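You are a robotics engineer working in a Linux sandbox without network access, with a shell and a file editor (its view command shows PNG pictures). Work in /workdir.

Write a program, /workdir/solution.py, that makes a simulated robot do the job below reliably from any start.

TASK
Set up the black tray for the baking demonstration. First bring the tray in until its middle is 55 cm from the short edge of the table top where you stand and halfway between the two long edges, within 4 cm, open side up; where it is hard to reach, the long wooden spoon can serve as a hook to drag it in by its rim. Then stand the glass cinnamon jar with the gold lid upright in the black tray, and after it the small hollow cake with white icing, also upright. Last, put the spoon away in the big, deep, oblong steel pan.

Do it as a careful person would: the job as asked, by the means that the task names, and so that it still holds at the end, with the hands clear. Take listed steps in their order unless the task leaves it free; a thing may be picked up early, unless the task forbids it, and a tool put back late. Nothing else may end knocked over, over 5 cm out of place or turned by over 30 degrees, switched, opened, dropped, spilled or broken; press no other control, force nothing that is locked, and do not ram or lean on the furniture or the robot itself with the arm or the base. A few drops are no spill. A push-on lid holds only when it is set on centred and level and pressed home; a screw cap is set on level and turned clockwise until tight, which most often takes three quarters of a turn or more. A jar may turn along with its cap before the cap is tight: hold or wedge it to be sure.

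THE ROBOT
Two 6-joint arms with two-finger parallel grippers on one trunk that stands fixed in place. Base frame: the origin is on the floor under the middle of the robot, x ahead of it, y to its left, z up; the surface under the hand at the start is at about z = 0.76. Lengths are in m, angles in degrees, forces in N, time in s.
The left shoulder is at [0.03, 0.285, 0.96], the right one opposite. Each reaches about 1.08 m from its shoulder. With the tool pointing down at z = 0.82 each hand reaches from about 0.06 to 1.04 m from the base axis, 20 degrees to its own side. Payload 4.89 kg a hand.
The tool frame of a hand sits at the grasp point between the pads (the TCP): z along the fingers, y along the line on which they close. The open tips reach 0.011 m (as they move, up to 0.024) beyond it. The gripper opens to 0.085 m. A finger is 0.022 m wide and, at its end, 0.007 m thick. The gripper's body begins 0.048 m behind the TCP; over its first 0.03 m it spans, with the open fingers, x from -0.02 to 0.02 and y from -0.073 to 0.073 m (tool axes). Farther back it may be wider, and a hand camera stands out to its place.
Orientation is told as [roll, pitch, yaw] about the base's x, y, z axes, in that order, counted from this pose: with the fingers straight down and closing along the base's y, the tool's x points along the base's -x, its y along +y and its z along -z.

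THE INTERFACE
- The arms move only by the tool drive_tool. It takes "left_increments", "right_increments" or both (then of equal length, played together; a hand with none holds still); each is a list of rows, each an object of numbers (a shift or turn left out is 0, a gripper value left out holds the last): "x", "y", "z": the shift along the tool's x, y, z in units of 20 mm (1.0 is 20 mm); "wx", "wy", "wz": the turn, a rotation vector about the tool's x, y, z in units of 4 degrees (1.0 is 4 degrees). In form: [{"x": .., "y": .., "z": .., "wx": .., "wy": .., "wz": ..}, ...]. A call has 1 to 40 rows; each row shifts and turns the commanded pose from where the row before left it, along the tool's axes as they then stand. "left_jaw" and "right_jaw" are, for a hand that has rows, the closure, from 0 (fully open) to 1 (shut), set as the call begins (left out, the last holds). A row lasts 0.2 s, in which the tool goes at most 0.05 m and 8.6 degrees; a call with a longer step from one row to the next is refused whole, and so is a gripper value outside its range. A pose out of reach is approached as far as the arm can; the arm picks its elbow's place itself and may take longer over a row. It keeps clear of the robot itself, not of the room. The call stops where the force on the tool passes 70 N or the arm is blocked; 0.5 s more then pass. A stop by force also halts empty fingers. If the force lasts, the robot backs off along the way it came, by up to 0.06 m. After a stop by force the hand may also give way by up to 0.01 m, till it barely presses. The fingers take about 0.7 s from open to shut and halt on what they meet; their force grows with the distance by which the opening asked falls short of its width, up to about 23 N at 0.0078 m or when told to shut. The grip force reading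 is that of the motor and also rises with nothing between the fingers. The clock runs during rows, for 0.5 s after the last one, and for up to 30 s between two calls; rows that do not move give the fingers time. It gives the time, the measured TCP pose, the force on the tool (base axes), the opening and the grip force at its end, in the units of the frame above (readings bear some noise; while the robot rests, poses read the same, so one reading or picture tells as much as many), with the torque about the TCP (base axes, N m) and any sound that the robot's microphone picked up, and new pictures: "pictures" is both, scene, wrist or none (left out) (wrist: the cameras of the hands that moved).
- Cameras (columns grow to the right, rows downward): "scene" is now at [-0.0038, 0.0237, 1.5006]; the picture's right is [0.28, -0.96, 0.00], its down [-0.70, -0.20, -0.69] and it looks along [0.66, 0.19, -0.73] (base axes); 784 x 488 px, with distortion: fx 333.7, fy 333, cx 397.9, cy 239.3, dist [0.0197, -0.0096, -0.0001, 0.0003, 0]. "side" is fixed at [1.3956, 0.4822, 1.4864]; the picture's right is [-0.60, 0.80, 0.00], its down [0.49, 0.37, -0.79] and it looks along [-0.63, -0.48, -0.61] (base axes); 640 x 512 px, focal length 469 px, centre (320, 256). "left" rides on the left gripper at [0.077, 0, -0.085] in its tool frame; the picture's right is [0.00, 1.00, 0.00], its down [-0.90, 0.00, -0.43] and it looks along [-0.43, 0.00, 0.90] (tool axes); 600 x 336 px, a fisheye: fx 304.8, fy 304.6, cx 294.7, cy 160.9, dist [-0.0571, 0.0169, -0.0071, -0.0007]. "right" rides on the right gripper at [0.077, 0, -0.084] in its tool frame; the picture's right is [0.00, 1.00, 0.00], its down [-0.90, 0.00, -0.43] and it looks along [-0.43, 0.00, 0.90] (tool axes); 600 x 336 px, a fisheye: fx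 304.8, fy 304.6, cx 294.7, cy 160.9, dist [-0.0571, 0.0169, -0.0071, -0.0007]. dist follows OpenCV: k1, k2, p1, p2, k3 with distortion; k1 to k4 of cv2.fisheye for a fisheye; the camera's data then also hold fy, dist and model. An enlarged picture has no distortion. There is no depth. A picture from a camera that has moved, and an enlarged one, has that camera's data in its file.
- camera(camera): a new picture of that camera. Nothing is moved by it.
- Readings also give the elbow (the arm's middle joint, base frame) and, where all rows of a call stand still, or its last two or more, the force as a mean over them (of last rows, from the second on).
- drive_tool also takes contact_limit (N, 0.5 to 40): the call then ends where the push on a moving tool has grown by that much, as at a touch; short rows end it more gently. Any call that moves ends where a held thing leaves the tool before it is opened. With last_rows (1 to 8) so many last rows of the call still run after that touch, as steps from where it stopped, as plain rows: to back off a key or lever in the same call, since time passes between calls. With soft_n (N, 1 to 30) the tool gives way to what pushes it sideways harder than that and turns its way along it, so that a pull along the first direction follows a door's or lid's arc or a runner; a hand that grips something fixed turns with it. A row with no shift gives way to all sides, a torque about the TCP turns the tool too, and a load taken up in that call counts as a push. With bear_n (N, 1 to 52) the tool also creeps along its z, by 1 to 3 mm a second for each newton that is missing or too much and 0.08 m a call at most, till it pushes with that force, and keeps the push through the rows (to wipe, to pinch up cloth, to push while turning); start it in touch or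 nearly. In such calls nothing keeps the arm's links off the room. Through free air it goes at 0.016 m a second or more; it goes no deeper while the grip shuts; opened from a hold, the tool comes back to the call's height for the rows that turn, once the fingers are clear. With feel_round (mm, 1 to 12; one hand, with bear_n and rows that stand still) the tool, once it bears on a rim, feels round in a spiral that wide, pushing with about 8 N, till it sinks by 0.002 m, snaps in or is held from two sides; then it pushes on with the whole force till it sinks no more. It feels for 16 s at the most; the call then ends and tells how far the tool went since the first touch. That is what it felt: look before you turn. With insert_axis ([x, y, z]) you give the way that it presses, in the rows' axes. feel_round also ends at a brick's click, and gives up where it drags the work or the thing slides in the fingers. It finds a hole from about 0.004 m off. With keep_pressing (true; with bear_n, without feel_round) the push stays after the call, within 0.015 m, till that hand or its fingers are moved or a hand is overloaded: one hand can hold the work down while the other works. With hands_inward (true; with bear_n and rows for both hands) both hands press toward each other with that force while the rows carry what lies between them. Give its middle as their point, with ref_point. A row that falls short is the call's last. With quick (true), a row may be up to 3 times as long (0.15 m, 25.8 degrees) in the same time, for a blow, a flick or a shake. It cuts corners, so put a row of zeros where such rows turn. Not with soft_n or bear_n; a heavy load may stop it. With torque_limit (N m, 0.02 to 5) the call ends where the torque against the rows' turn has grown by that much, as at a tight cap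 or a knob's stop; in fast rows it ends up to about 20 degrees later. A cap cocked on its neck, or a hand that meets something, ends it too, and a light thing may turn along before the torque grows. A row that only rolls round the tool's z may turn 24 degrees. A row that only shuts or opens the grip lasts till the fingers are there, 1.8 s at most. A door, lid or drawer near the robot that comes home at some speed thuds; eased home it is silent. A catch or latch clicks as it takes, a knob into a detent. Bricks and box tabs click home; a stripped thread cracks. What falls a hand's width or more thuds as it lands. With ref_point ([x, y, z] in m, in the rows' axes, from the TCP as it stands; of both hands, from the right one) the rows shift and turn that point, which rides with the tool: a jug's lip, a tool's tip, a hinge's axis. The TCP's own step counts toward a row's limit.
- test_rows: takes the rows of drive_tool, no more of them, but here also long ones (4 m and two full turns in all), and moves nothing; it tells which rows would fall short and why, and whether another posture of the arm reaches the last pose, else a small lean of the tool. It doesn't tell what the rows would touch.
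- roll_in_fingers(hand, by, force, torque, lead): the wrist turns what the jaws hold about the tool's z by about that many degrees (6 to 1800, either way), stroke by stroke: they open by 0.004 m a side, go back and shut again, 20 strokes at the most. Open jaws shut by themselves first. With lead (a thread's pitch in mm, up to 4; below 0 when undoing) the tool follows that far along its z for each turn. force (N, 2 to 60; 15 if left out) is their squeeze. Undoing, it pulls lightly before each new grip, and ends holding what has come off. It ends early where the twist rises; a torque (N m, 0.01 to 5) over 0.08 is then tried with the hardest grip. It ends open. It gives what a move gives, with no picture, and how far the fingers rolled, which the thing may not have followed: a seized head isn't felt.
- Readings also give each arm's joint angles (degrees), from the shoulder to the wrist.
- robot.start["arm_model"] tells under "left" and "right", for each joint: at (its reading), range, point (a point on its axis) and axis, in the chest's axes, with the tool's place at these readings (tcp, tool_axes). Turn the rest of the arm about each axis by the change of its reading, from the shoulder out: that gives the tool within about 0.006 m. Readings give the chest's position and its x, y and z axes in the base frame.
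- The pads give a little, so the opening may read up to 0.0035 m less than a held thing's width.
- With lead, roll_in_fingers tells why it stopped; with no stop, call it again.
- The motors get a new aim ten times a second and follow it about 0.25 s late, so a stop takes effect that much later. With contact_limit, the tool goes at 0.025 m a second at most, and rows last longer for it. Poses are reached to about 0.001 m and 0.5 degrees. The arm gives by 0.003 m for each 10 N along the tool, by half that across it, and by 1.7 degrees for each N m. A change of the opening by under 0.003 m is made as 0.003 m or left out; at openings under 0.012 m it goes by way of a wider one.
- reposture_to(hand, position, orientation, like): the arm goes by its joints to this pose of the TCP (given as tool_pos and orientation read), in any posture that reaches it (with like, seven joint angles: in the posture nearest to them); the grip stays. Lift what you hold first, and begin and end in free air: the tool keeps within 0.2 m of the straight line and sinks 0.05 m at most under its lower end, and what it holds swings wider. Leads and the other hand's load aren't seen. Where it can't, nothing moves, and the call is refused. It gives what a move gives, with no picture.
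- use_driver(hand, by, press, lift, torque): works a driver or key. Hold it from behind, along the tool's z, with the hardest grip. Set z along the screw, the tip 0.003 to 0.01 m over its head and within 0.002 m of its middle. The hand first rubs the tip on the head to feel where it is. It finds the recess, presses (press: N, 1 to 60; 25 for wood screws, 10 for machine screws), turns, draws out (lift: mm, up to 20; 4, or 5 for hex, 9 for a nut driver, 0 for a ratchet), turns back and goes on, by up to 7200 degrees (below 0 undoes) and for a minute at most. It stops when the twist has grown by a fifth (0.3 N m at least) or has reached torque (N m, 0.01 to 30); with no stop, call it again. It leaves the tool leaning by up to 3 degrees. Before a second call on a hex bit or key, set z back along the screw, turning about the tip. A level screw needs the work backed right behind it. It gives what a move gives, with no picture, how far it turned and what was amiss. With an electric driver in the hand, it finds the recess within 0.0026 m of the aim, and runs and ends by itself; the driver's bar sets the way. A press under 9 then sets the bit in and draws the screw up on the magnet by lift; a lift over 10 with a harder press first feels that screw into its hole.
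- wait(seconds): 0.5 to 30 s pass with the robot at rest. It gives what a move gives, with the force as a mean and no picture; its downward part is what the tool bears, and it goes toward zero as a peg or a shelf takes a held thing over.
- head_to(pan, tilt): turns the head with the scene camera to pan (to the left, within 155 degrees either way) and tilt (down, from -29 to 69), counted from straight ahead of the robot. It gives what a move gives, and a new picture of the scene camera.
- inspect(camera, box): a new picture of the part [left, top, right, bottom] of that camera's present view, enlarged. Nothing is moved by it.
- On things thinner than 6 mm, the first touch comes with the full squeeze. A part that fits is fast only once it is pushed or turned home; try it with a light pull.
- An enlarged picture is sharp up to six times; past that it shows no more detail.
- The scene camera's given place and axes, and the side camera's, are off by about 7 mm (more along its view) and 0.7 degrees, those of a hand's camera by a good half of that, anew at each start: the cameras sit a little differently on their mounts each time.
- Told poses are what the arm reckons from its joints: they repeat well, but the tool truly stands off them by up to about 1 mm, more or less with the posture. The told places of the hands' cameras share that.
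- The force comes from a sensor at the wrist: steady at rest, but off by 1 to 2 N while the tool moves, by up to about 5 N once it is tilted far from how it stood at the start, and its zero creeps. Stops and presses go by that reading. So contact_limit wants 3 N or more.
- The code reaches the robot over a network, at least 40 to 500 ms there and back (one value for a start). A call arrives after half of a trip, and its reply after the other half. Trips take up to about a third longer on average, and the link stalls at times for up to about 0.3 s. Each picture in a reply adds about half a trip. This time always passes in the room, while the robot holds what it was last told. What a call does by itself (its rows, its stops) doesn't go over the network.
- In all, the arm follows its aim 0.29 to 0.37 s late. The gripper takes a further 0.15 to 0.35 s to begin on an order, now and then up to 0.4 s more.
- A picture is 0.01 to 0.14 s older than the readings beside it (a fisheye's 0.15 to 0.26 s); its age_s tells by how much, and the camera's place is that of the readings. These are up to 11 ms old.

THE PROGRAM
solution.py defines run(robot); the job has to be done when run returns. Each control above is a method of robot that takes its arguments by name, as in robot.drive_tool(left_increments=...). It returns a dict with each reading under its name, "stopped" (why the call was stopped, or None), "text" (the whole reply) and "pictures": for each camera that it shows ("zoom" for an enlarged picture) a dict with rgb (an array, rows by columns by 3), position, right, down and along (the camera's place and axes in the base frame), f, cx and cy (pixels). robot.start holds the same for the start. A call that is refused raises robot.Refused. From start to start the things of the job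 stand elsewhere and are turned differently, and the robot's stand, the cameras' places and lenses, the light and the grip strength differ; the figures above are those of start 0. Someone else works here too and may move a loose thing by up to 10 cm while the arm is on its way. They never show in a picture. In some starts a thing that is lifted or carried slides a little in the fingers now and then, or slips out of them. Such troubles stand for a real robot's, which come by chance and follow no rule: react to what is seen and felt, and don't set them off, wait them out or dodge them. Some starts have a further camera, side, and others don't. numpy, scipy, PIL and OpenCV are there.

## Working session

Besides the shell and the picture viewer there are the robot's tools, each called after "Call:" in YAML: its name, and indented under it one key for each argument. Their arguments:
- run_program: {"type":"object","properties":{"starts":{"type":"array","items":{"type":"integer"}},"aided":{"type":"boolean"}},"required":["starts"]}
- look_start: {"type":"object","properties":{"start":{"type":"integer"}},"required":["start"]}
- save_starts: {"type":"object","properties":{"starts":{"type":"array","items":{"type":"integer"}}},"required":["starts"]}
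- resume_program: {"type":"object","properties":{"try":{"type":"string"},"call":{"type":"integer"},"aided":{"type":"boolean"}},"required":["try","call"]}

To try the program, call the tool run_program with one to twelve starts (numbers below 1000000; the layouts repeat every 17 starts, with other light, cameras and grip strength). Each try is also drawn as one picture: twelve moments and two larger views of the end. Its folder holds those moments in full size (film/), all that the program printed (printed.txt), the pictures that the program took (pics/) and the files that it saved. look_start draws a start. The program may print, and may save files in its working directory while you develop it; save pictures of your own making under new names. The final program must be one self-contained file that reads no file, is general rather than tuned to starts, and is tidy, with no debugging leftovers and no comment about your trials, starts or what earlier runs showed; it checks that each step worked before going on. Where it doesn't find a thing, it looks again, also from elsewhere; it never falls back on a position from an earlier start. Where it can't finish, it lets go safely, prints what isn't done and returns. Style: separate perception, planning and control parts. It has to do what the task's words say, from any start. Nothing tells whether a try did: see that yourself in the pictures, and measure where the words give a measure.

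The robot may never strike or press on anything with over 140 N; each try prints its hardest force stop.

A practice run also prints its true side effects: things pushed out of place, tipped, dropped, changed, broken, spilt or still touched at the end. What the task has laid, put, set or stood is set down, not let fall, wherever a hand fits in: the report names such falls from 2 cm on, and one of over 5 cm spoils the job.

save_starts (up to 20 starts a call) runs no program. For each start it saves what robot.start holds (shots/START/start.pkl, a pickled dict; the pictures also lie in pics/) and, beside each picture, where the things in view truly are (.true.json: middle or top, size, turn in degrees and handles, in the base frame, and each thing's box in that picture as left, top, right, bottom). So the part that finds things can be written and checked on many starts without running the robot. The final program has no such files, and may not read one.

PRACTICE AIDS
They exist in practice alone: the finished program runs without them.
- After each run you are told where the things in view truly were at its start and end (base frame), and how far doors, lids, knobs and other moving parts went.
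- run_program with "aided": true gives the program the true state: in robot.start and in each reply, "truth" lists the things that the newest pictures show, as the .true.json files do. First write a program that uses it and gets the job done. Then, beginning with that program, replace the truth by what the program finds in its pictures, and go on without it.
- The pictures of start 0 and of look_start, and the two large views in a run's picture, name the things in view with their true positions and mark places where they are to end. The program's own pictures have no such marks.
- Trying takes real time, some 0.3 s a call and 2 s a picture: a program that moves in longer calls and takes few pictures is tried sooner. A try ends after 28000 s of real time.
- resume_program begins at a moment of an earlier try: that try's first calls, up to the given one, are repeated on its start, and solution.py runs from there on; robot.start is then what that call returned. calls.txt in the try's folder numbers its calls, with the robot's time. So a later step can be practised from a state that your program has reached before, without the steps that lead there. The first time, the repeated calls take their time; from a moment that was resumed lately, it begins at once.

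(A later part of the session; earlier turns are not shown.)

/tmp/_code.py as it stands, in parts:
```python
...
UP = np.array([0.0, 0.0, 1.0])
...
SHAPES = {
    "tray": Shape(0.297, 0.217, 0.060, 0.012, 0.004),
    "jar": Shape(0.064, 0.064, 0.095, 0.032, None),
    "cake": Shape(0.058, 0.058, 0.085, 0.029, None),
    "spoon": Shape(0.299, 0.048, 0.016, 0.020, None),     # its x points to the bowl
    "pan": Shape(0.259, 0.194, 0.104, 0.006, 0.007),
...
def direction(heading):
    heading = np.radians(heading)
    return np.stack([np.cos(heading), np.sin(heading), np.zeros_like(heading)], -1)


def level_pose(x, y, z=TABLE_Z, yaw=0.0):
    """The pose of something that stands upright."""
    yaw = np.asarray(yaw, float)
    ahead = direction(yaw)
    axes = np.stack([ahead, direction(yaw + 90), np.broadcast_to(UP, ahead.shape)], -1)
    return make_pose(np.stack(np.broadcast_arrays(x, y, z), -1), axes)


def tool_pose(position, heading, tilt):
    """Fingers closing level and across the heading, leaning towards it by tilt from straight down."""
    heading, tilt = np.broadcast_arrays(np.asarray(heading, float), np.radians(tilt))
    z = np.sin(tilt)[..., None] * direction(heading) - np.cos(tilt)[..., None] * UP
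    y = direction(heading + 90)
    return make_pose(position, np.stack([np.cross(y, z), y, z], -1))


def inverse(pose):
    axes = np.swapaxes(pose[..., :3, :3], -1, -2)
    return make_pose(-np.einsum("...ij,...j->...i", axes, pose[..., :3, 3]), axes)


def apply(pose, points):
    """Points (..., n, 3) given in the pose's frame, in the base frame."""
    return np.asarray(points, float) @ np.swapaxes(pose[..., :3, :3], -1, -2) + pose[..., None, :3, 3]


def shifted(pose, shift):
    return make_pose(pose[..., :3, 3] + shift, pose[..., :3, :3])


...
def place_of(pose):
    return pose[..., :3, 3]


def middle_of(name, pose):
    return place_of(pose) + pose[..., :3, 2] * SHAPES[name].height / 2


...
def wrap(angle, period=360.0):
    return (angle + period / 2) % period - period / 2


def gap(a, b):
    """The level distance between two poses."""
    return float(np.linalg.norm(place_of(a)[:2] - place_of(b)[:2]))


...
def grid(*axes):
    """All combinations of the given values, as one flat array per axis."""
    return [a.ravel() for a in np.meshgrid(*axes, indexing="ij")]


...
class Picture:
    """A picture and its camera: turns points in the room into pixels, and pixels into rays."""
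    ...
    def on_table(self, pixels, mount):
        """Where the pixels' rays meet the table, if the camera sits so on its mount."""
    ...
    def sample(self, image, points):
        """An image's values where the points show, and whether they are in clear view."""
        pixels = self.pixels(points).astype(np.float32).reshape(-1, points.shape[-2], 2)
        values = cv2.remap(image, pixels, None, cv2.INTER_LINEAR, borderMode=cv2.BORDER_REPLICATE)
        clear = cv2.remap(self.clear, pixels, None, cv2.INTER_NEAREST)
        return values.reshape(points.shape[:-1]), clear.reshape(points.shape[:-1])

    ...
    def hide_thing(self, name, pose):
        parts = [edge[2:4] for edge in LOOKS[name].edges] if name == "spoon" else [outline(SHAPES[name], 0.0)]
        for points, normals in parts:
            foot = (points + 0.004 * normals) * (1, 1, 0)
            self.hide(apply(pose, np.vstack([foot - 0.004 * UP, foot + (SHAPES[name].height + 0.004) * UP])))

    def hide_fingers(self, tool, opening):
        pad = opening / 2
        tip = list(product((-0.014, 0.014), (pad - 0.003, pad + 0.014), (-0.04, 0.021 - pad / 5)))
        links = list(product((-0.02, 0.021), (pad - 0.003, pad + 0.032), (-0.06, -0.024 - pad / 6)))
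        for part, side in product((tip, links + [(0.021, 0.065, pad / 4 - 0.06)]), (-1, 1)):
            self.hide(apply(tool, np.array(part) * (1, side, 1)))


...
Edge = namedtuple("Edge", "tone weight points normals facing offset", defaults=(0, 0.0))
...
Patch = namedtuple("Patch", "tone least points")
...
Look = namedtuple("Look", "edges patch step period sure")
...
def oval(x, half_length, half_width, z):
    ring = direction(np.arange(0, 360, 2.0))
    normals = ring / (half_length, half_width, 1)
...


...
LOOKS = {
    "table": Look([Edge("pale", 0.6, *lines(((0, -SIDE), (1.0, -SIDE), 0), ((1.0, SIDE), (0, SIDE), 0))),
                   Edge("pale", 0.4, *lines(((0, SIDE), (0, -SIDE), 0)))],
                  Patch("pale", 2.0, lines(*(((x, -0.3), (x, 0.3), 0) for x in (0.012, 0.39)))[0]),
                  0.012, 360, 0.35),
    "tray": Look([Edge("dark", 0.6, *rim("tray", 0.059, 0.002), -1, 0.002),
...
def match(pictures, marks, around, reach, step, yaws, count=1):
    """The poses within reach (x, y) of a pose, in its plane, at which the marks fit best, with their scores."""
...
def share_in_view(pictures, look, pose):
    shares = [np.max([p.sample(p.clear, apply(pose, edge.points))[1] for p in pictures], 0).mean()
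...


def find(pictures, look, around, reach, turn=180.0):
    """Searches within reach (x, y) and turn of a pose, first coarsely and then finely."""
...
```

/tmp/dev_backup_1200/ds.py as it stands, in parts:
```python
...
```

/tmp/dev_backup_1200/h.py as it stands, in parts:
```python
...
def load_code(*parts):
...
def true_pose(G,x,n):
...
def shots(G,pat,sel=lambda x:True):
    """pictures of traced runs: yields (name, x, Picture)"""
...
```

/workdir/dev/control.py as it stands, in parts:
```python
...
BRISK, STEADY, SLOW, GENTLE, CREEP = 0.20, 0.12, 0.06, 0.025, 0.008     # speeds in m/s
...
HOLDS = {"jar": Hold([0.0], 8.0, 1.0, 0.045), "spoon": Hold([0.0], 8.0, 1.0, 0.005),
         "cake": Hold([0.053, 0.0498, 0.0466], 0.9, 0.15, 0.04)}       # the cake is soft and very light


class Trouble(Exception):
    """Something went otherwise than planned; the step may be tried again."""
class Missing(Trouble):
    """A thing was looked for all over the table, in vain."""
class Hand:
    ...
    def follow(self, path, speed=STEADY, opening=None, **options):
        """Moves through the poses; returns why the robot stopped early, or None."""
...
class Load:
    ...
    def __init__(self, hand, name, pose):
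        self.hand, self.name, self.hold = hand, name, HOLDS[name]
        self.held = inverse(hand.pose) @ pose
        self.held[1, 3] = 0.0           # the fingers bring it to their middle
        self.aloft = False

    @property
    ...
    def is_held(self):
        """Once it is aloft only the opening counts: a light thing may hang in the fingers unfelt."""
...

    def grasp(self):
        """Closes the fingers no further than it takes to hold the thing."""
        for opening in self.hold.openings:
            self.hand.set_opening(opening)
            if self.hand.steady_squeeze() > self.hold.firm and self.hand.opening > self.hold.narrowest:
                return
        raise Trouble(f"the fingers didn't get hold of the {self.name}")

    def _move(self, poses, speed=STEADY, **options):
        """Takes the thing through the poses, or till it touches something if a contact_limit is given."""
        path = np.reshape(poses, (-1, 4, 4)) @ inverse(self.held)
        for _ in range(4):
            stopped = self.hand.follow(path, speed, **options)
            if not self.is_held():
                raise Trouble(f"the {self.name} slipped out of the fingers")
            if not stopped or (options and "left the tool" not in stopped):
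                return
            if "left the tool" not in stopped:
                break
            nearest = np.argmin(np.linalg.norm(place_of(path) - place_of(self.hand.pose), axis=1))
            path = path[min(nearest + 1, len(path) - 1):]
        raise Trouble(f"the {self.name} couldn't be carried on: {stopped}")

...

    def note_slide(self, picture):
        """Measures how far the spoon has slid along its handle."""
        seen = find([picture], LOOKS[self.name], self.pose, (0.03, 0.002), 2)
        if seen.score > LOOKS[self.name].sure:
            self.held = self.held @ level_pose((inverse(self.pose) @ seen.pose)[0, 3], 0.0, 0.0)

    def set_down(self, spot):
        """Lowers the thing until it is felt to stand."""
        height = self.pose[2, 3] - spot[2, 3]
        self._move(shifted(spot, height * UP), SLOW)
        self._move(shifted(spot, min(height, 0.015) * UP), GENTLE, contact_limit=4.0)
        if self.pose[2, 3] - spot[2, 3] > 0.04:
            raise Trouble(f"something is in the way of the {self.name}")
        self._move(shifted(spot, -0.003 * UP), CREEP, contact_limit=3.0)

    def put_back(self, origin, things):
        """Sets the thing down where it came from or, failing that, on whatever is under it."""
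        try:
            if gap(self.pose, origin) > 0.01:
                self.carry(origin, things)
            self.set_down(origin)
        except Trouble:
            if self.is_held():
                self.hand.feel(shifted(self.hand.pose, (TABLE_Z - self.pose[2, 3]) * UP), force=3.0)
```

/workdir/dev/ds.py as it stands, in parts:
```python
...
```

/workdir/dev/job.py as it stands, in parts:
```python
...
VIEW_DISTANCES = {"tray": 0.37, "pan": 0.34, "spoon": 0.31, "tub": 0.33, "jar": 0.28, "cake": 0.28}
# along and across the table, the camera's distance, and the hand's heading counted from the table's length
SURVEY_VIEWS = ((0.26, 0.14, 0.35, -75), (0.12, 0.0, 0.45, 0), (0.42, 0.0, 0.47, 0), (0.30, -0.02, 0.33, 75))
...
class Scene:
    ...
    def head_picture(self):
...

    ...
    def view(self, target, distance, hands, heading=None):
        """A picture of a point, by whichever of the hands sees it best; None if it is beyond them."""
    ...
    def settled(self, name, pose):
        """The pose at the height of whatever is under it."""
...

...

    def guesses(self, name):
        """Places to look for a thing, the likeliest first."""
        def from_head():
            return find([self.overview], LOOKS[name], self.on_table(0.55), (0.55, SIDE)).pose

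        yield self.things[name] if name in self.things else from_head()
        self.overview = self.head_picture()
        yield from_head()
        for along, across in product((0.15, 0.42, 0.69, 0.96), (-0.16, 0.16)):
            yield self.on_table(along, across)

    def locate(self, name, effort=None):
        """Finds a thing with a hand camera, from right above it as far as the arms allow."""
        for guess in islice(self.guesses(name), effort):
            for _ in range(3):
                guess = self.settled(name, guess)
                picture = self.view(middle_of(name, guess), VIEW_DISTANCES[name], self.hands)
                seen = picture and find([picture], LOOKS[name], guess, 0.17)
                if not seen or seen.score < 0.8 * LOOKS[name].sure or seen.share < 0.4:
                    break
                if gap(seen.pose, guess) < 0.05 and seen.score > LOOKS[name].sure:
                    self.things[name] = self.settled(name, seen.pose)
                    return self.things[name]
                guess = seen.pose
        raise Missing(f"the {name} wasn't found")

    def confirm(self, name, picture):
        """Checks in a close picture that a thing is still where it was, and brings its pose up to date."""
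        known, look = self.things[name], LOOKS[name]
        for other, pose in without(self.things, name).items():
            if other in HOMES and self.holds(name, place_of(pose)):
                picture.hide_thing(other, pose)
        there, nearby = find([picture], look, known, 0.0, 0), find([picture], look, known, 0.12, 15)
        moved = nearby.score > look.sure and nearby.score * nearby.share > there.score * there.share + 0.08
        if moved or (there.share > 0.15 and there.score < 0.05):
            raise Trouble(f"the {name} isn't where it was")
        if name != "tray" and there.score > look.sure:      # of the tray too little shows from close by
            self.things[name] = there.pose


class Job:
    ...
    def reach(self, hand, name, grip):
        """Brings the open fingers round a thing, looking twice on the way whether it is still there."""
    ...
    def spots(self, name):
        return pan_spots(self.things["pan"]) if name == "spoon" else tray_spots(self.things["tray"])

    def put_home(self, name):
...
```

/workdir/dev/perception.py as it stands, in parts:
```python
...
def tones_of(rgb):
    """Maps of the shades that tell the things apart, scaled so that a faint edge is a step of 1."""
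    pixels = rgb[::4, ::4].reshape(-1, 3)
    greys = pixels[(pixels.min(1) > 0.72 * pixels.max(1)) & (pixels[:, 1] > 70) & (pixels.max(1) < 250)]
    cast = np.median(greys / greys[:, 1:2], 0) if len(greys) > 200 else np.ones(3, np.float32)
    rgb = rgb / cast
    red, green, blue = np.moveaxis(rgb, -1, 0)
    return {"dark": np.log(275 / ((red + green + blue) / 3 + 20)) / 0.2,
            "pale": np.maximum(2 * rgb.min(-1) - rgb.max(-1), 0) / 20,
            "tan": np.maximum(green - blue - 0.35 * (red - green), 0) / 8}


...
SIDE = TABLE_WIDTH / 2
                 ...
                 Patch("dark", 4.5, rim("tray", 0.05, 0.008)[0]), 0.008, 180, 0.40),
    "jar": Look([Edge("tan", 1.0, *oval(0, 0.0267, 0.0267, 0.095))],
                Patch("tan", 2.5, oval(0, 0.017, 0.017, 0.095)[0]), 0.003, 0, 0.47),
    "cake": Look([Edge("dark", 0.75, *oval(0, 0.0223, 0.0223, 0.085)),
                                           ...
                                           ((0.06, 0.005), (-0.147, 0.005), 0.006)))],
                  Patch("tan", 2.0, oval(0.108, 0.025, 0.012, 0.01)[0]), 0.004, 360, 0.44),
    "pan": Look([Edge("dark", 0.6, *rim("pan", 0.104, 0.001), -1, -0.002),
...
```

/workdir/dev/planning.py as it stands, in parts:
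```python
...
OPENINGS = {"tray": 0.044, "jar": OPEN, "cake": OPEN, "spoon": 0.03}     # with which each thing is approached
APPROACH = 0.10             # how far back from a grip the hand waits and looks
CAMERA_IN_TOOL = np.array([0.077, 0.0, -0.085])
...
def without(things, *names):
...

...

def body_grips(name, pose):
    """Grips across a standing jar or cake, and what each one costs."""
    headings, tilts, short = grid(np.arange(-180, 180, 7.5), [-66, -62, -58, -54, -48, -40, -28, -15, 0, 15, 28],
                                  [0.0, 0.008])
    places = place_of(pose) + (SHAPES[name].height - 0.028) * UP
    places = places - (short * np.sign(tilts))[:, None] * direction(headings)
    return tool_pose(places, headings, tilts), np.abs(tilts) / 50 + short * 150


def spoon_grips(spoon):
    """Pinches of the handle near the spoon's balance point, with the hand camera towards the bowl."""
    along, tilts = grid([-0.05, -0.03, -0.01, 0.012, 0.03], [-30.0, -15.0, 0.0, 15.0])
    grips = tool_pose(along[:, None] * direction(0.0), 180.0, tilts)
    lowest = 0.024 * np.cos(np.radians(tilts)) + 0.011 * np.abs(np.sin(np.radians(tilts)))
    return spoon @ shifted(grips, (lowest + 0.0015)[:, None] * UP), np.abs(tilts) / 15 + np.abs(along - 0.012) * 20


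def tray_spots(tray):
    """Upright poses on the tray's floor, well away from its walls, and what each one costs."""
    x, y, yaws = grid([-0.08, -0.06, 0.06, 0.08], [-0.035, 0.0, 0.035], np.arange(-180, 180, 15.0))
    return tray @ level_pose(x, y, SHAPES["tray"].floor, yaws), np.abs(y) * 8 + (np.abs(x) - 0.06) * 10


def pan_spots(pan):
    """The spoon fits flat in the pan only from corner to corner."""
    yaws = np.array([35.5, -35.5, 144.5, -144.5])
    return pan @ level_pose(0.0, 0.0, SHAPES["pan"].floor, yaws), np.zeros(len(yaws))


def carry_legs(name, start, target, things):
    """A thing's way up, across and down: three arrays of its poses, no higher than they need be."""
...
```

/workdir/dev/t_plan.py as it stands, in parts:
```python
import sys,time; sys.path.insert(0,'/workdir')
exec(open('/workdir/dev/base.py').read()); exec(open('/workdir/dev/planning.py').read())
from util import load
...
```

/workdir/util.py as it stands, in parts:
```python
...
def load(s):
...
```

View /tmp/a.png

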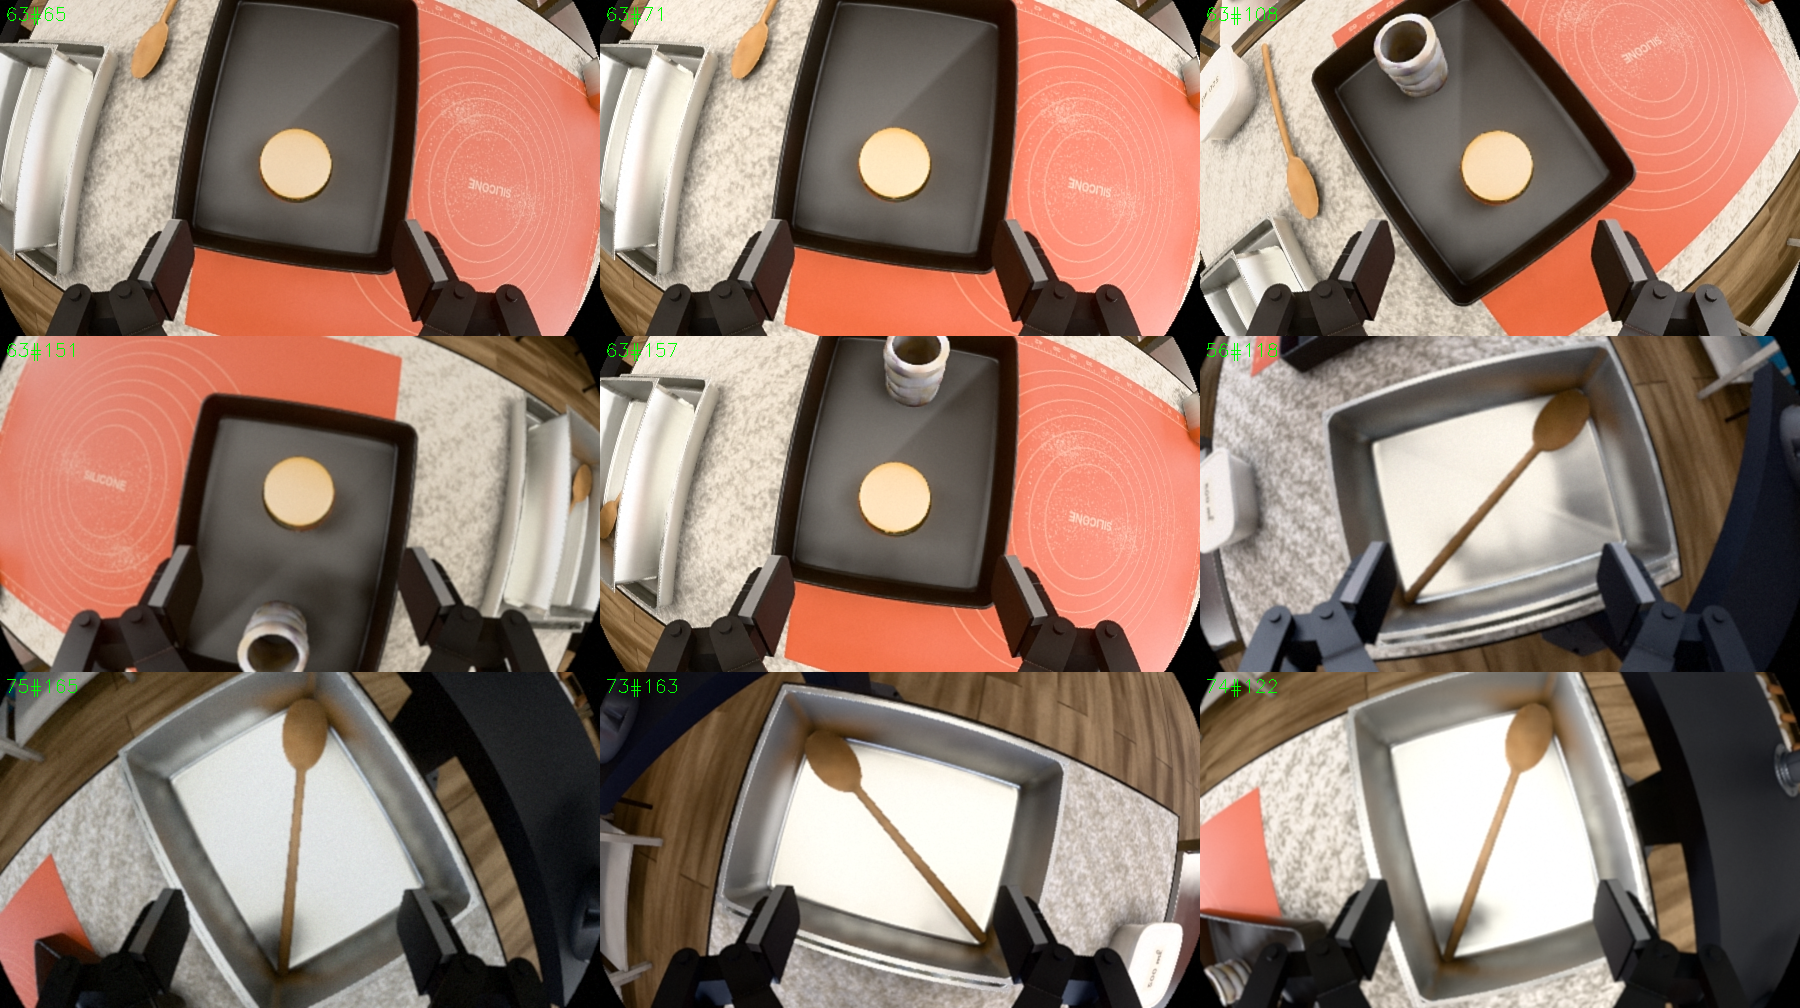

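```bash
cd /workdir && cat > /tmp/t14.py <<'E'
import sys,re; sys.path.insert(0,'/workdir/dev')
from h import *
G=load_code('base','perception','planning'); globals().update(G)
out=[]
for n,x,P in shots(G,'01[238]*'):
    t=x['truth'].get('sealed cinnamon jar')
    if not t or t['centre'][2]>0.82 or t['tilt']>5: continue
    T=true_pose(G,x,'jar')
    sh=share_in_view([P],LOOKS['jar'],T)
    rgb=P.rgb; px=rgb[::4,::4].reshape(-1,3)
    greys=px[(px.min(1)>0.72*px.max(1))&(px[:,1]>70)&(px.max(1)<250)]
    cast=np.median(greys/greys[:,1:2],0) if len(greys)>200 else np.ones(3)
    d=np.linalg.norm(place_of(P.pose)-place_of(T))
    keep = x['cam']=='scene' or (x['tag'][0]=='view' and d<0.55) or x['tag'][0]=='reach'
    if not keep: continue
    if x['cam']=='scene':
        s=find([P],LOOKS['jar']._replace(patch=Patch('tan',0.01,LOOKS['jar'].patch.points)),T,0.03); T=s.pose
    pts=apply(T,oval(0,0.012,0.012,0.095)[0])
    c=[np.median(P.sample(np.ascontiguousarray(rgb[...,k]),pts)[0]) for k in range(3)]
    out.append(dict(n=n,file=x['file'],x={k:v for k,v in x.items() if k!='pic'},pic={k:v for k,v in x['pic'].items() if k!='rgb'},T=T,share=sh,c=np.array(c),cast=cast,d=d))
pickle.dump(out,open('/tmp/jar.pkl','wb'))
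print(len(out))
R=[o for o in out if o['share']>0.9]
def tan(o): r,g,b=o['c']/o['cast']; return (g-b-0.35*(r-g))/8
R.sort(key=tan)
for o in R[:30]+R[30::40]: print(o['n'],o['x']['cam'],f"d {o['d']:.2f}",o['c'].round(),(o['c']/o['cast']).round(),round(tan(o),1))
E
python /tmp/t14.py
```

```text
1487
79#134 left d 0.40 [252. 215. 168.] [229. 215. 200.] 1.3
79#112 left d 0.35 [249. 211. 163.] [226. 211. 194.] 1.6
44#3 scene d 1.11 [255. 234. 204.] [236. 234. 220.] 1.6
55#348 left d 0.48 [253. 234. 208.] [246. 234. 217.] 1.7
48#27 left d 0.33 [223. 195. 163.] [207. 195. 178.] 1.7
44#31 scene d 1.11 [255. 233. 203.] [236. 233. 219.] 1.7
79#102 left d 0.40 [248. 210. 160.] [225. 210. 191.] 1.8
79#104 left d 0.33 [255. 229. 178.] [230. 229. 213.] 1.8
78#3 scene d 1.11 [226. 223. 202.] [226. 223. 207.] 1.9
78#32 scene d 1.11 [226. 223. 201.] [226. 223. 206.] 1.9
79#70 left d 0.40 [255. 238. 189.] [230. 238. 226.] 1.9
48#64 right d 0.33 [234. 206. 176.] [219. 206. 186.] 2.0
63#63 right d 0.33 [248. 220. 184.] [235. 220. 199.] 2.0
63#65 right d 0.33 [239. 211. 176.] [226. 211. 190.] 2.1
63#157 right d 0.33 [255. 227. 190.] [241. 227. 205.] 2.1
63#108 right d 0.33 [250. 223. 186.] [237. 223. 200.] 2.2
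63#151 left d 0.33 [232. 203. 165.] [220. 203. 179.] 2.4
63#71 right d 0.33 [255. 232. 193.] [241. 232. 209.] 2.4
48#44 left d 0.33 [246. 211. 171.] [228. 211. 185.] 2.5
58#64 left d 0.39 [231. 189. 148.] [202. 189. 164.] 2.5
63#155 right d 0.33 [251. 219. 177.] [238. 219. 191.] 2.7
63#67 right d 0.32 [251. 220. 177.] [238. 220. 191.] 2.8
48#46 left d 0.33 [239. 203. 160.] [221. 203. 173.] 2.8
63#69 right d 0.32 [252. 220. 176.] [239. 220. 190.] 2.8
79#72 left d 0.33 [255. 255. 201.] [230. 255. 240.] 2.9
58#66 left d 0.33 [255. 211. 165.] [223. 211. 183.] 2.9
72#3 scene d 1.07 [246. 215. 172.] [231. 215. 186.] 2.9
62#30 right d 0.32 [244. 199. 145.] [218. 199. 169.] 3.0
69#120 left d 0.39 [253. 217. 167.] [241. 217. 184.] 3.1
63#303 scene d 1.13 [249. 216. 169.] [237. 216. 184.] 3.1
63#110 scene d 1.13 [250. 218. 171.] [238. 218. 185.] 3.2
78#11 left d 0.49 [120.  91.  47.] [113.  91.  49.] 4.3
73#133 right d 0.54 [243. 211. 157.] [234. 211. 164.] 4.8
60#30 right d 0.34 [253. 204. 140.] [234. 204. 151.] 5.3
63#347 right d 0.33 [254. 210. 143.] [241. 210. 153.] 5.7
55#35 left d 0.54 [112.  84.  25.] [108.  84.  26.] 6.2
73#155 right d 0.40 [245. 200. 133.] [234. 200. 136.] 6.5
56#47 right d 0.33 [239. 192. 122.] [228. 192. 126.] 6.7
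66#50 left d 0.27 [129.  95.  30.] [120.  95.  31.] 6.9
55#52 left d 0.22 [169. 134.  63.] [162. 134.  66.] 7.2
52#18 right d 0.53 [143. 106.  35.] [132. 106.  37.] 7.4
69#58 left d 0.22 [145. 111.  36.] [138. 111.  40.] 7.8
75#29 left d 0.32 [193. 155.  75.] [192. 155.  78.] 8.0
64#18 right d 0.51 [194. 144.  61.] [177. 144.  67.] 8.2
55#32 right d 0.35 [223. 174.  88.] [213. 174.  93.] 8.5
74#116 left d 0.32 [255. 219. 132.] [247. 219. 138.] 8.9
```

```bash
cd /workdir && cat > /tmp/t15.py <<'E'
import sys,re,copy; sys.path.insert(0,'/workdir/dev')
from h import *
G=load_code('base','perception','planning'); globals().update(G)
out=pickle.load(open('/tmp/jar.pkl','rb'))
R=[o for o in out if o['share']>0.9]
def tan(o): r,g,b=o['c']/o['cast']; return (g-b-0.35*(r-g))/8
R.sort(key=tan); R=R[:40]+R[40::3]+[o for o in R[40:] if o['x']['cam']=='scene']
ring=oval(0,0.0267,0.0267,0.095); inner=oval(0,0.017,0.017,0.095)[0]
V={'V0':LOOKS['jar'],
 'V1':Look([Edge('gold',1.0,*ring)],Patch('gold',2.5,inner),0.003,0,0.47),
 'V2':Look([Edge('tan',0.5,*ring),Edge('light',0.5,*ring)],Patch('tan',1.2,inner),0.003,0,0.47),
 'V3':Look([Edge('gold',0.6,*ring),Edge('light',0.4,*ring)],Patch('gold',2.5,inner),0.003,0,0.47),
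 'V4':Look([Edge('gold1',0.6,*ring),Edge('light',0.4,*ring)],Patch('gold1',2.2,inner),0.003,0,0.47),
}
res={v:[] for v in V}
for o in R:
    pic=dict(o['pic'],rgb=cv2.imread(o['file'])[:,:,::-1].copy()); x=o['x']
    P=Picture(pic,x['mount'])
    if x['cam']!='scene': P.hide_fingers(x['tool'],x['opening'])
    g=P.rgb[...,1]
    P.tones['gold']=P.tones['tan']*np.maximum(g/130,1)**2; P.tones['gold1']=P.tones['tan']*np.maximum(g/120,1); P.tones['light']=g/20
    Q=copy.copy(P); Q.clear=P.clear.copy(); Q.hide_thing('jar',o['T'])
    tb=x['truth']['skirted table top']; yaw=wrap(tb['yaw']+180); mid=level_pose(*(np.array(tb['top'])-direction(yaw)*0.348)[:2],0.76,yaw)
    for v,L in V.items():
        s=find([P],L,o['T'],0.01)
        f=find([Q],L,mid,(0.55,0.33))
        res[v].append((x['cam']=='scene',s.score,f.score*min(1,f.share/0.6),1000*gap(s.pose,o['T']),o['n'],f.score*f.share))
for v,r in res.items():
    for head in (False,True):
        a=[q for q in r if q[0]==head]; t=np.array([q[1] for q in a]); f=np.array([q[2] for q in a]); e=np.array([q[3] for q in a])
        print(v,'head ' if head else 'wrist',len(a),'true',np.percentile(t,[0,1,3,10,50]).round(2),'false',np.percentile(f,[50,90,99,100]).round(2),'wrong',sum(q[5]>q[1] for q in a),'err',np.percentile(e,[50,95]).round(1),[q[4] for q in sorted(a,key=lambda q:q[1])[:3]])
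E
time python /tmp/t15.py
```

```text
V0 wrist 218 true [-0.31 -0.18  0.1   0.52  0.76] false [0.2  0.29 0.34 0.37] wrong 8 err [1.2 5.8] ['79#134', '79#112', '79#102']
V0 head  76 true [0.01 0.04 0.19 0.51 0.74] false [0.43 0.47 0.52 0.52] wrong 4 err [0.  1.1] ['44#3', '44#31', '78#32']
V1 wrist 218 true [0.51 0.63 0.69 0.75 0.86] false [0.21 0.32 0.37 0.4 ] wrong 0 err [1.1 4.6] ['78#11', '61#11', '44#11']
V1 head  76 true [0.65 0.66 0.67 0.69 0.83] false [0.47 0.54 0.58 0.62] wrong 0 err [3.1 7. ] ['44#3', '68#3', '77#3']
V2 wrist 218 true [0.38 0.39 0.42 0.49 0.74] false [0.15 0.21 0.28 0.34] wrong 0 err [1.2 5.1] ['64#18', '62#63', '61#11']
V2 head  76 true [0.37 0.38 0.5  0.52 0.64] false [0.2  0.23 0.27 0.29] wrong 0 err [3.5 4.8] ['44#3', '44#31', '60#3']
V3 wrist 218 true [0.42 0.47 0.52 0.57 0.83] false [0.13 0.21 0.31 0.33] wrong 0 err [1.2 5. ] ['61#11', '78#11', '57#32']
V3 head  76 true [0.54 0.54 0.54 0.58 0.76] false [0.27 0.34 0.36 0.36] wrong 0 err [4.1 7.7] ['60#3', '60#3', '51#3']
V4 wrist 218 true [0.42 0.47 0.51 0.56 0.8 ] false [0.15 0.21 0.3  0.33] wrong 0 err [1.2 5.1] ['61#11', '78#11', '57#32']
V4 head  76 true [0.52 0.53 0.54 0.57 0.75] false [0.25 0.32 0.33 0.33] wrong 0 err [3.8 7. ] ['44#3', '60#3', '60#3']
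real	1m47.022s
user	1m44.799s
sys	0m0.781s
```

```bash
cd /workdir && cat > /tmp/t16.py <<'E'
import sys,re,copy; sys.path.insert(0,'/workdir/dev')
from h import *
G=load_code('base','perception','planning'); globals().update(G)
rng=np.random.default_rng(0)
res={k:[] for k in ('spoon','pan','cake','tray')}
for n,x,P in shots(G,'01[38]*',lambda x:x['cam']!='scene' and x['tag'][0]=='view' and rng.random()<0.22):
    axis=P.on_table(P.centre[None],x['mount'])[0]
    for name in res:
        T=true_pose(G,x,name)
        if T is None: continue
        Q=copy.copy(P); Q.clear=P.clear.copy()
        if name in('tray','pan'):
            if gap(T,level_pose(*axis))<0.36: continue
        else: Q.hide_thing(name,T)
        f=find([Q],LOOKS[name],level_pose(*axis),0.17)
        res[name].append((round(f.score,2),round(f.share,2),n))
for name,r in res.items():
    print(name,len(r),'share>=.4',sorted([q for q in r if q[1]>=0.4],reverse=True)[:6],'\n   share>=.7',sorted([q for q in r if q[1]>=0.7],reverse=True)[:4])
E
time python /tmp/t16.py
```

```text
spoon 183 share>=.4 [(np.float64(0.27), np.float64(0.78), '71#86'), (np.float64(0.26), np.float64(0.82), '75#139'), (np.float64(0.25), np.float64(0.78), '65#87'), (np.float64(0.24), np.float64(1.0), '67#30'), (np.float64(0.24), np.float64(0.78), '65#134'), (np.float64(0.23), np.float64(0.93), '69#104')] 
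   share>=.7 [(np.float64(0.27), np.float64(0.78), '71#86'), (np.float64(0.26), np.float64(0.82), '75#139'), (np.float64(0.25), np.float64(0.78), '65#87'), (np.float64(0.24), np.float64(1.0), '67#30')]
pan 73 share>=.4 [(np.float64(0.4), np.float64(0.93), '74#33'), (np.float64(0.29), np.float64(0.94), '65#45'), (np.float64(0.25), np.float64(0.87), '63#251'), (np.float64(0.23), np.float64(0.69), '63#83'), (np.float64(0.19), np.float64(0.82), '71#23'), (np.float64(0.18), np.float64(0.94), '67#23')] 
   share>=.7 [(np.float64(0.4), np.float64(0.93), '74#33'), (np.float64(0.29), np.float64(0.94), '65#45'), (np.float64(0.25), np.float64(0.87), '63#251'), (np.float64(0.19), np.float64(0.82), '71#23')]
cake 183 share>=.4 [(np.float64(0.43), np.float64(0.46), '74#27'), (np.float64(0.36), np.float64(0.96), '71#148'), (np.float64(0.36), np.float64(0.67), '63#11'), (np.float64(0.35), np.float64(1.0), '75#66'), (np.float64(0.35), np.float64(1.0), '52#113'), (np.float64(0.35), np.float64(0.65), '63#11')] 
   share>=.7 [(np.float64(0.36), np.float64(0.96), '71#148'), (np.float64(0.35), np.float64(1.0), '75#66'), (np.float64(0.35), np.float64(1.0), '52#113'), (np.float64(0.34), np.float64(1.0), '72#115')]
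tray 80 share>=.4 [(np.float64(0.29), np.float64(0.9), '66#115'), (np.float64(0.29), np.float64(0.45), '73#36'), (np.float64(0.19), np.float64(0.76), '52#29'), (np.float64(0.17), np.float64(0.82), '70#122'), (np.float64(0.17), np.float64(0.72), '71#29'), (np.float64(0.16), np.float64(0.92), '73#133')] 
   share>=.7 [(np.float64(0.29), np.float64(0.9), '66#115'), (np.float64(0.19), np.float64(0.76), '52#29'), (np.float64(0.17), np.float64(0.82), '70#122'), (np.float64(0.17), np.float64(0.72), '71#29')]
real	4m48.510s
user	4m44.930s
sys	0m0.434s
```

```bash
cd /workdir && python - <<'E'
import re,glob,numpy as np,collections
S=collections.defaultdict(list)
for f in sorted(glob.glob('runs/01[238]_*/log.txt')):
    for l in open(f):
        m=re.match(r'FIND (\w+) #(\d+) reach (\(.*?\)|\S+) .*score ([-0-9.]+) share ([0-9.]+) err ([-0-9]+),([-0-9]+)',l)
        if m:
            n,c,r,s,sh,ex,ey=m.groups(); e=np.hypot(int(ex),int(ey))
            if r=='0.0': S[n].append((float(s),float(sh),round(e),f[5:16],c))
for n in S: print(n,len(S[n]),sorted(S[n])[:5],'maxerr',sorted(S[n],key=lambda q:-q[2])[:3])
E
grep -h "truth mini" runs/01[238]_*/log.txt | awk '$0 ~ /0\.9[0-9]*\] yaw/' | head -20; grep -h "jaw: 1.0" runs/018*/log.txt | grep "w=0.06" | cut -c1-120
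```

```text
tray 149 [(0.11, 0.5, 4, '012_start55', '249'), (0.11, 0.5, 5, '012_start55', '307'), (0.11, 0.5, 6, '012_start55', '221'), (0.11, 0.51, 4, '012_start55', '193'), (0.12, 0.5, 5, '012_start55', '138')] maxerr [(0.58, 0.42, 17, '012_start57', '39'), (0.38, 0.52, 13, '018_start75', '39'), (0.49, 0.43, 12, '013_start65', '38')]
jar 84 [(-0.45, 1.0, 75, '013_start62', '52'), (0.67, 1.0, 1, '013_start67', '52'), (0.67, 1.0, 1, '018_start63', '47'), (0.67, 1.0, 2, '013_start63', '47'), (0.7, 1.0, 1, '013_start66', '52')] maxerr [(-0.45, 1.0, 75, '013_start62', '52'), (0.7, 1.0, 3, '012_start48', '70'), (0.75, 1.0, 3, '012_start53', '53')]
cake 98 [(0.44, 1.0, 6, '012_start60', '73'), (0.46, 1.0, 5, '018_start60', '75'), (0.5, 1.0, 4, '018_start60', '73'), (0.51, 1.0, 3, '012_start55', '75'), (0.51, 1.0, 4, '012_start60', '71')] maxerr [(0.44, 1.0, 6, '012_start60', '73'), (0.46, 1.0, 5, '018_start60', '75'), (0.52, 1.0, 4, '012_start55', '103')]
spoon 78 [(0.57, 0.73, 1, '012_start56', '96'), (0.58, 0.72, 1, '012_start54', '100'), (0.58, 0.73, 1, '018_start73', '140'), (0.58, 0.74, 1, '018_start73', '138'), (0.59, 0.7, 1, '012_start54', '102')] maxerr [(0.62, 0.76, 2, '013_start67', '118'), (0.67, 0.73, 1, '012_start44', '115'), (0.62, 0.75, 1, '012_start51', '98')]
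pan 33 [(0.41, 0.51, 3, '012_start56', '103'), (0.41, 0.52, 1, '012_start48', '126'), (0.48, 0.51, 1, '013_start65', '126'), (0.52, 0.51, 0, '012_start44', '120'), (0.54, 0.51, 1, '013_start64', '107')] maxerr [(0.41, 0.51, 3, '012_start56', '103'), (0.62, 0.51, 2, '018_start60', '109'), (0.6, 0.52, 2, '018_start63', '142')]
      truth mini iced cake [1.024, -0.592, 0.847] -> [1.023, -0.592, 0.929] yaw -66.0 -66.0 tilt 9
      truth mini iced cake [1.023, -0.592, 0.929] -> [0.908, -0.137, 0.929] yaw -66.0 -63.0 tilt 9
      truth mini iced cake [0.93, -0.296, 0.803] -> [0.93, -0.296, 0.901] yaw -159.0 -163.0 tilt 3
      truth mini iced cake [0.93, -0.296, 0.901] -> [0.798, 0.069, 0.9] yaw -163.0 -141.0 tilt 2
      truth mini iced cake [1.108, -0.184, 0.804] -> [1.108, -0.183, 0.928] yaw -71.0 -71.0 tilt 1
      truth mini iced cake [1.108, -0.183, 0.928] -> [0.736, 0.121, 0.929] yaw -71.0 -33.0 tilt 1
      truth mini iced cake [1.014, -0.143, 0.805] -> [1.014, -0.144, 0.928] yaw 68.0 68.0 tilt 1
      truth mini iced cake [1.014, -0.144, 0.928] -> [0.733, 0.121, 0.93] yaw 68.0 49.0 tilt 1
      truth mini iced cake [1.102, -0.349, 0.802] -> [1.101, -0.35, 0.927] yaw -13.0 -13.0 tilt 0
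      truth mini iced cake [0.832, -0.193, 0.802] -> [0.832, -0.193, 0.927] yaw 152.0 152.0 tilt 0
      truth mini iced cake [0.832, -0.193, 0.927] -> [0.787, 0.16, 0.927] yaw 152.0 -173.0 tilt 1
      truth mini iced cake [1.026, -0.593, 0.803] -> [1.027, -0.593, 0.927] yaw -71.0 -71.0 tilt 0
      truth mini iced cake [1.027, -0.593, 0.927] -> [0.911, -0.136, 0.924] yaw -71.0 -76.0 tilt 0
      truth mini iced cake [0.925, -0.228, 0.803] -> [0.926, -0.228, 0.929] yaw -35.0 -32.0 tilt 2
      truth mini iced cake [0.926, -0.228, 0.929] -> [0.788, 0.058, 0.929] yaw -32.0 1.0 tilt 2
      truth mini iced cake [1.013, -0.145, 0.804] -> [1.014, -0.145, 0.929] yaw 66.0 66.0 tilt 1
      truth mini iced cake [1.014, -0.145, 0.929] -> [0.733, 0.121, 0.932] yaw 66.0 47.0 tilt 1
      truth mini iced cake [1.099, -0.351, 0.802] -> [1.099, -0.351, 0.927] yaw -20.0 -20.0 tilt 0
      truth mini iced cake [1.099, -0.351, 0.927] -> [0.949, -0.135, 0.925] yaw -20.0 12.0 tilt 0
      truth mini iced cake [0.949, -0.135, 0.925] -> [0.832, 0.031, 0.925] yaw 12.0 34.0 tilt 0
  [54] drive_tool {left: 1, left_jaw: 1.0} t=151.6 p=[0.6592, -0.1396, 0.8271] w=0.0637 g=25.5 F=[0.6, -0.2, 0.5]
  [54] drive_tool {left: 1, left_jaw: 1.0} t=146.5 p=[0.7022, -0.1925, 0.8269] w=0.0637 g=42.9 F=[-0.5, -0.2, 0.3]
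  [51] drive_tool {right: 1, right_jaw: 1.0} t=127.0 p=[0.6918, -0.2997, 0.8268] w=0.064 g=20.5 F=[-0.4, 0.1, 0.4]
  [54] drive_tool {left: 1, left_jaw: 1.0} t=141.5 p=[0.6514, -0.1505, 0.8266] w=0.0632 g=25.7 F=[-0.1, -0.1, 0.2]
  [55] drive_tool {right: 1, right_jaw: 1.0} t=140.3 p=[0.7725, -0.1164, 0.8264] w=0.0636 g=38.8 F=[-0.2, 0.1, 0.2]
  [67] drive_tool {right: 1, right_jaw: 1.0} t=162.7 p=[0.5431, -0.3666, 0.8269] w=0.064 g=37.3 F=[0.4, 0.5, -0.1]
  [52] drive_tool {left: 1, left_jaw: 1.0} t=131.6 p=[0.5874, -0.1425, 0.8267] w=0.0632 g=37.2 F=[-0.1, -0.1, -0.1]
  [54] drive_tool {left: 1, left_jaw: 1.0} t=138.1 p=[0.6441, -0.0855, 0.8274] w=0.064 g=21.6 F=[0.2, 0.3, -0.5]
  [51] drive_tool {right: 1, right_jaw: 1.0} t=129.0 p=[0.6597, -0.3423, 0.8268] w=0.0635 g=20.7 F=[-0.5, -0.1, 3.4]
  [54] drive_tool {left: 1, left_jaw: 1.0} t=140.4 p=[0.7035, -0.1929, 0.8269] w=0.0637 g=33.3 F=[-0.3, -0.1, 1.1]
  [58] drive_tool {left: 1, left_jaw: 1.0} t=135.3 p=[0.5879, -0.1897, 0.8269] w=0.0632 g=24.5 F=[-1.0, 0.1, 0.6]
```

```bash
cd /workdir && python - <<'E'
p='dev/control.py'; s=open(p).read()
s=s.replace('''        self.aloft = False
''','''        self.width, self.aloft = hand.opening, False
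''')
s=s.replace('''self.hand.opening > self.hold.narrowest:
                return
''','''self.hand.opening > self.hold.narrowest:
                self.width = self.hand.opening
                return
''')
a=s.index('    def _move(self'); b=s.index('    def note_slide')
s=s[:a]+'''    def sits_as_gripped(self):
        return abs(self.hand.opening - self.width) < 0.001 and (self.aloft or self.hand.squeeze > self.hold.firm)

    def _move(self, poses, speed=STEADY, **options):
        """Takes the thing through the poses, or till it touches something if a contact_limit is given.

        The robot also stops where a light grip only wavers; then the move goes on.
        """
        path = np.reshape(poses, (-1, 4, 4)) @ inverse(self.held)
        for _ in range(4):
            stopped = self.hand.follow(path, speed, **options) or ""
            wavered = "left the tool" in stopped and (options or self.sits_as_gripped())
            if not self.is_held():
                raise Trouble(f"the {self.name} slipped out of the fingers")
            if stopped and not (wavered or options):
                break
            if not wavered:
                return
            nearest = np.argmin(np.linalg.norm(place_of(path) - place_of(self.hand.pose), axis=1))
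            path = path[min(nearest + 1, len(path) - 1):]
        raise Trouble(f"the {self.name} slid in the fingers or met something")

    def carry(self, target, things, extra_height=0.0):
        """Lifts the thing and brings it over the target."""
        up, across, _ = carry_legs(self.name, self.pose, target, without(things, self.name))
        self._move(shifted(up[-1], extra_height * UP), SLOW)
        self.aloft = True
        self._move(shifted(across[1:], extra_height * UP))

'''+s[b:]
s=s.replace("spot[2, 3] > 0.04:","spot[2, 3] > LONGEST_SLIDE:")
s=s.replace("                self.carry(origin, things)\n","                self.carry(origin, things, LONGEST_SLIDE)\n")
s=s.replace('''# the cake is soft and very light
''','''# the cake is soft and very light
LONGEST_SLIDE = 0.045       # how much lower than it was gripped a thing may hang in the fingers
''')
open(p,'w').write(s)

p='dev/planning.py'; s=open(p).read()
a=s.index('def body_grips'); b=s.index('def spoon_grips')
s=s[:a]+'''def body_grips(name, pose):
    """Grips across a standing jar or cake, and what each one costs; the short ones are for the limit of reach."""
    shape = SHAPES[name]
    headings, tilts, short = grid(np.arange(-180, 180, 7.5), [-66, -62, -58, -54, -48, -40, -28, -15, 0, 15, 28],
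                                  [0.0, 0.008])
    lean = np.radians(np.abs(tilts))
    depths = np.minimum(GRIP_DEPTHS[name], (THROAT - shape.width / 2 * np.sin(lean)) / np.cos(lean))
    places = place_of(pose) + np.outer(shape.height - depths, UP)
    places -= (short * np.sign(tilts))[:, None] * direction(headings)
    return tool_pose(places, headings, tilts), np.abs(tilts) / 50 + short * 150


'''+s[b:]
s=s.replace('''APPROACH = 0.10 ''','''GRIP_DEPTHS = {"jar": 0.038, "cake": 0.028}     # below the top
THROAT = 0.044              # how far behind the TCP a thing may reach between the fingers
APPROACH = 0.10 ''')
a=s.index('def tray_spots'); b=s.index('def pan_spots')
s=s[:a]+'''def tray_spots(tray, cake):
    """Upright poses on the tray's floor, well away from its walls, and what each one costs.

    While the cake is yet to come, the side nearest to it is kept free, so that its way is short and low.
    """
    x, y, yaws = grid([-0.08, -0.06, 0.06, 0.08], [-0.035, 0.0, 0.035], np.arange(-180, 180, 15.0))
    spots, cost = tray @ level_pose(x, y, SHAPES["tray"].floor, yaws), np.abs(y) * 8 + (np.abs(x) - 0.06) * 10
    if cake is not None:
        cost += np.sign(x) * np.tanh((inverse(tray) @ cake)[0, 3] / 0.05) * 0.5 + 0.5
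    return spots, cost


'''+s[b:]
open(p,'w').write(s)

p='dev/job.py'; s=open(p).read()
s=s.replace('''        return pan_spots(self.things["pan"]) if name == "spoon" else tray_spots(self.things["tray"])
''','''        if name == "spoon":
            return pan_spots(self.things["pan"])
        return tray_spots(self.things["tray"], self.things["cake"] if name == "jar" else None)
''')
a=s.index('    def guesses(self'); b=s.index('    def confirm(self')
s=s[:a]+'''    def guesses(self, name):
        """Places to look for a thing, the likeliest first."""
        def best_in(picture):
            return find([picture], LOOKS[name], self.on_table(0.55), (0.55, SIDE)).pose

        yield self.things[name] if name in self.things else best_in(self.overview)
        picture = self.head_picture()
        for _ in range(3):
            guess = best_in(picture)
            picture.hide_thing(name, guess)
            yield guess
        for along, across in product((0.15, 0.42, 0.69, 0.96), (-0.16, 0.16)):
            yield self.on_table(along, across)

    def locate(self, name, effort=None):
        """Finds a thing with a hand camera, from right above it as far as the arms allow."""
        look, distance = LOOKS[name], VIEW_DISTANCES[name]
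        for guess in islice(self.guesses(name), effort):
            for _ in range(3):
                guess = self.settled(name, guess)
                picture = self.view(middle_of(name, guess), distance, self.hands)
                seen = picture and find([picture], look, guess, 0.17)
                if not seen or seen.score < 0.8 * look.sure or seen.share < 0.25:
                    break
                if gap(seen.pose, guess) < 0.05 and seen.score > look.sure and seen.share > 0.4:
                    self.things[name] = self.settled(name, seen.pose)
                    return self.things[name]
                guess = seen.pose
            distance = SEARCH_DISTANCE
        raise Missing(f"the {name} wasn't found")

'''+s[b:]
s=s.replace('''# along and across the table, the camera''','''SEARCH_DISTANCE = 0.40      # for a wider view, when a thing isn't at its likeliest place
# along and across the table, the camera''')
open(p,'w').write(s)

p='dev/perception.py'; s=open(p).read()
s=s.replace('''    return {"dark": np.log(275 / ((red + green + blue) / 3 + 20)) / 0.2,
            "pale": np.maximum(2 * rgb.min(-1) - rgb.max(-1), 0) / 20,
            "tan": np.maximum(green - blue - 0.35 * (red - green), 0) / 8}''','''    tan = np.maximum(green - blue - 0.35 * (red - green), 0) / 8
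    return {"dark": np.log(275 / ((red + green + blue) / 3 + 20)) / 0.2,
            "pale": np.maximum(2 * rgb.min(-1) - rgb.max(-1), 0) / 20,
            "tan": tan,
            "gold": tan * np.maximum(green / 130, 1) ** 2}      # a glare takes most of its colour away''')
s=s.replace('''Look([Edge("tan", 1.0, *oval(0, 0.0267, 0.0267, 0.095))],
                Patch("tan", 2.5, oval(0, 0.017, 0.017, 0.095)[0]), 0.003, 0, 0.47)''','''Look([Edge("gold", 1.0, *oval(0, 0.0267, 0.0267, 0.095))],
                Patch("gold", 2.5, oval(0, 0.017, 0.017, 0.095)[0]), 0.003, 0, 0.50)''')
s=s.replace("0.004, 360, 0.44)","0.004, 360, 0.37)")
open(p,'w').write(s)
E
./build.sh; git status 2>/dev/null | head -1; cat dev/t_plan2.py | head -50
```

```text
1333 ../solution.py
# planner feasibility when one thing has been moved by up to 10 cm
from t_plan import *
rng=np.random.default_rng(int(sys.argv[1])); fails=0;N=0
for s in range(17):
    d,T=load(s); arms=[Arm(k,d) for k in ('left','right')]
    for moved in ('tray','jar','cake','spoon'):
        table,th=truth_things(T); th.setdefault('tub',table@level_pose(0.238,0.25,0,5)); goal=apply(table,[[0.55,0,0]])[0]
        def move():
            for _ in range(200):
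                P=shifted(th[moved],direction(rng.uniform(0,360))*rng.uniform(.06,.1))@level_pose(0,0,0,rng.uniform(-10,10))
                pts=apply(P,cover_points(moved)); loc=apply(inverse(table),pts)
                if abs(loc[:,1]).max()<0.33 and room_from(without(th,moved),pts)>0.012 and not any(outline_distance(SHAPES[h],apply(inverse(th[h]),pts)[:,:2]).min()<0 for h in('tray','pan') if h!=moved):
                    th[moved]=P; return
        N+=1; out=[]
        for n in('tray','jar','cake','spoon'):
            if n==moved: move(); loc=place_of(inverse(table)@th[n])[:2]
            if n=='tray': p=best_of(plan_drag(a,th,[],goal,[]) for a in arms)
            else: p=best_of(plan_transfer(a,th,[],n,pan_spots(th['pan']) if n=='spoon' else tray_spots(th['tray'])) for a in arms)
            if p is None: print(s,'moved',moved,'to',loc,place_of(th[moved])[:2],'NO PLAN for',n); fails+=1; break
            th[n]=p.target
            if n==moved:
                if p.merit<-6: print(s,moved,loc,'merit %.1f'%p.merit)
                break
print(fails,N)
```

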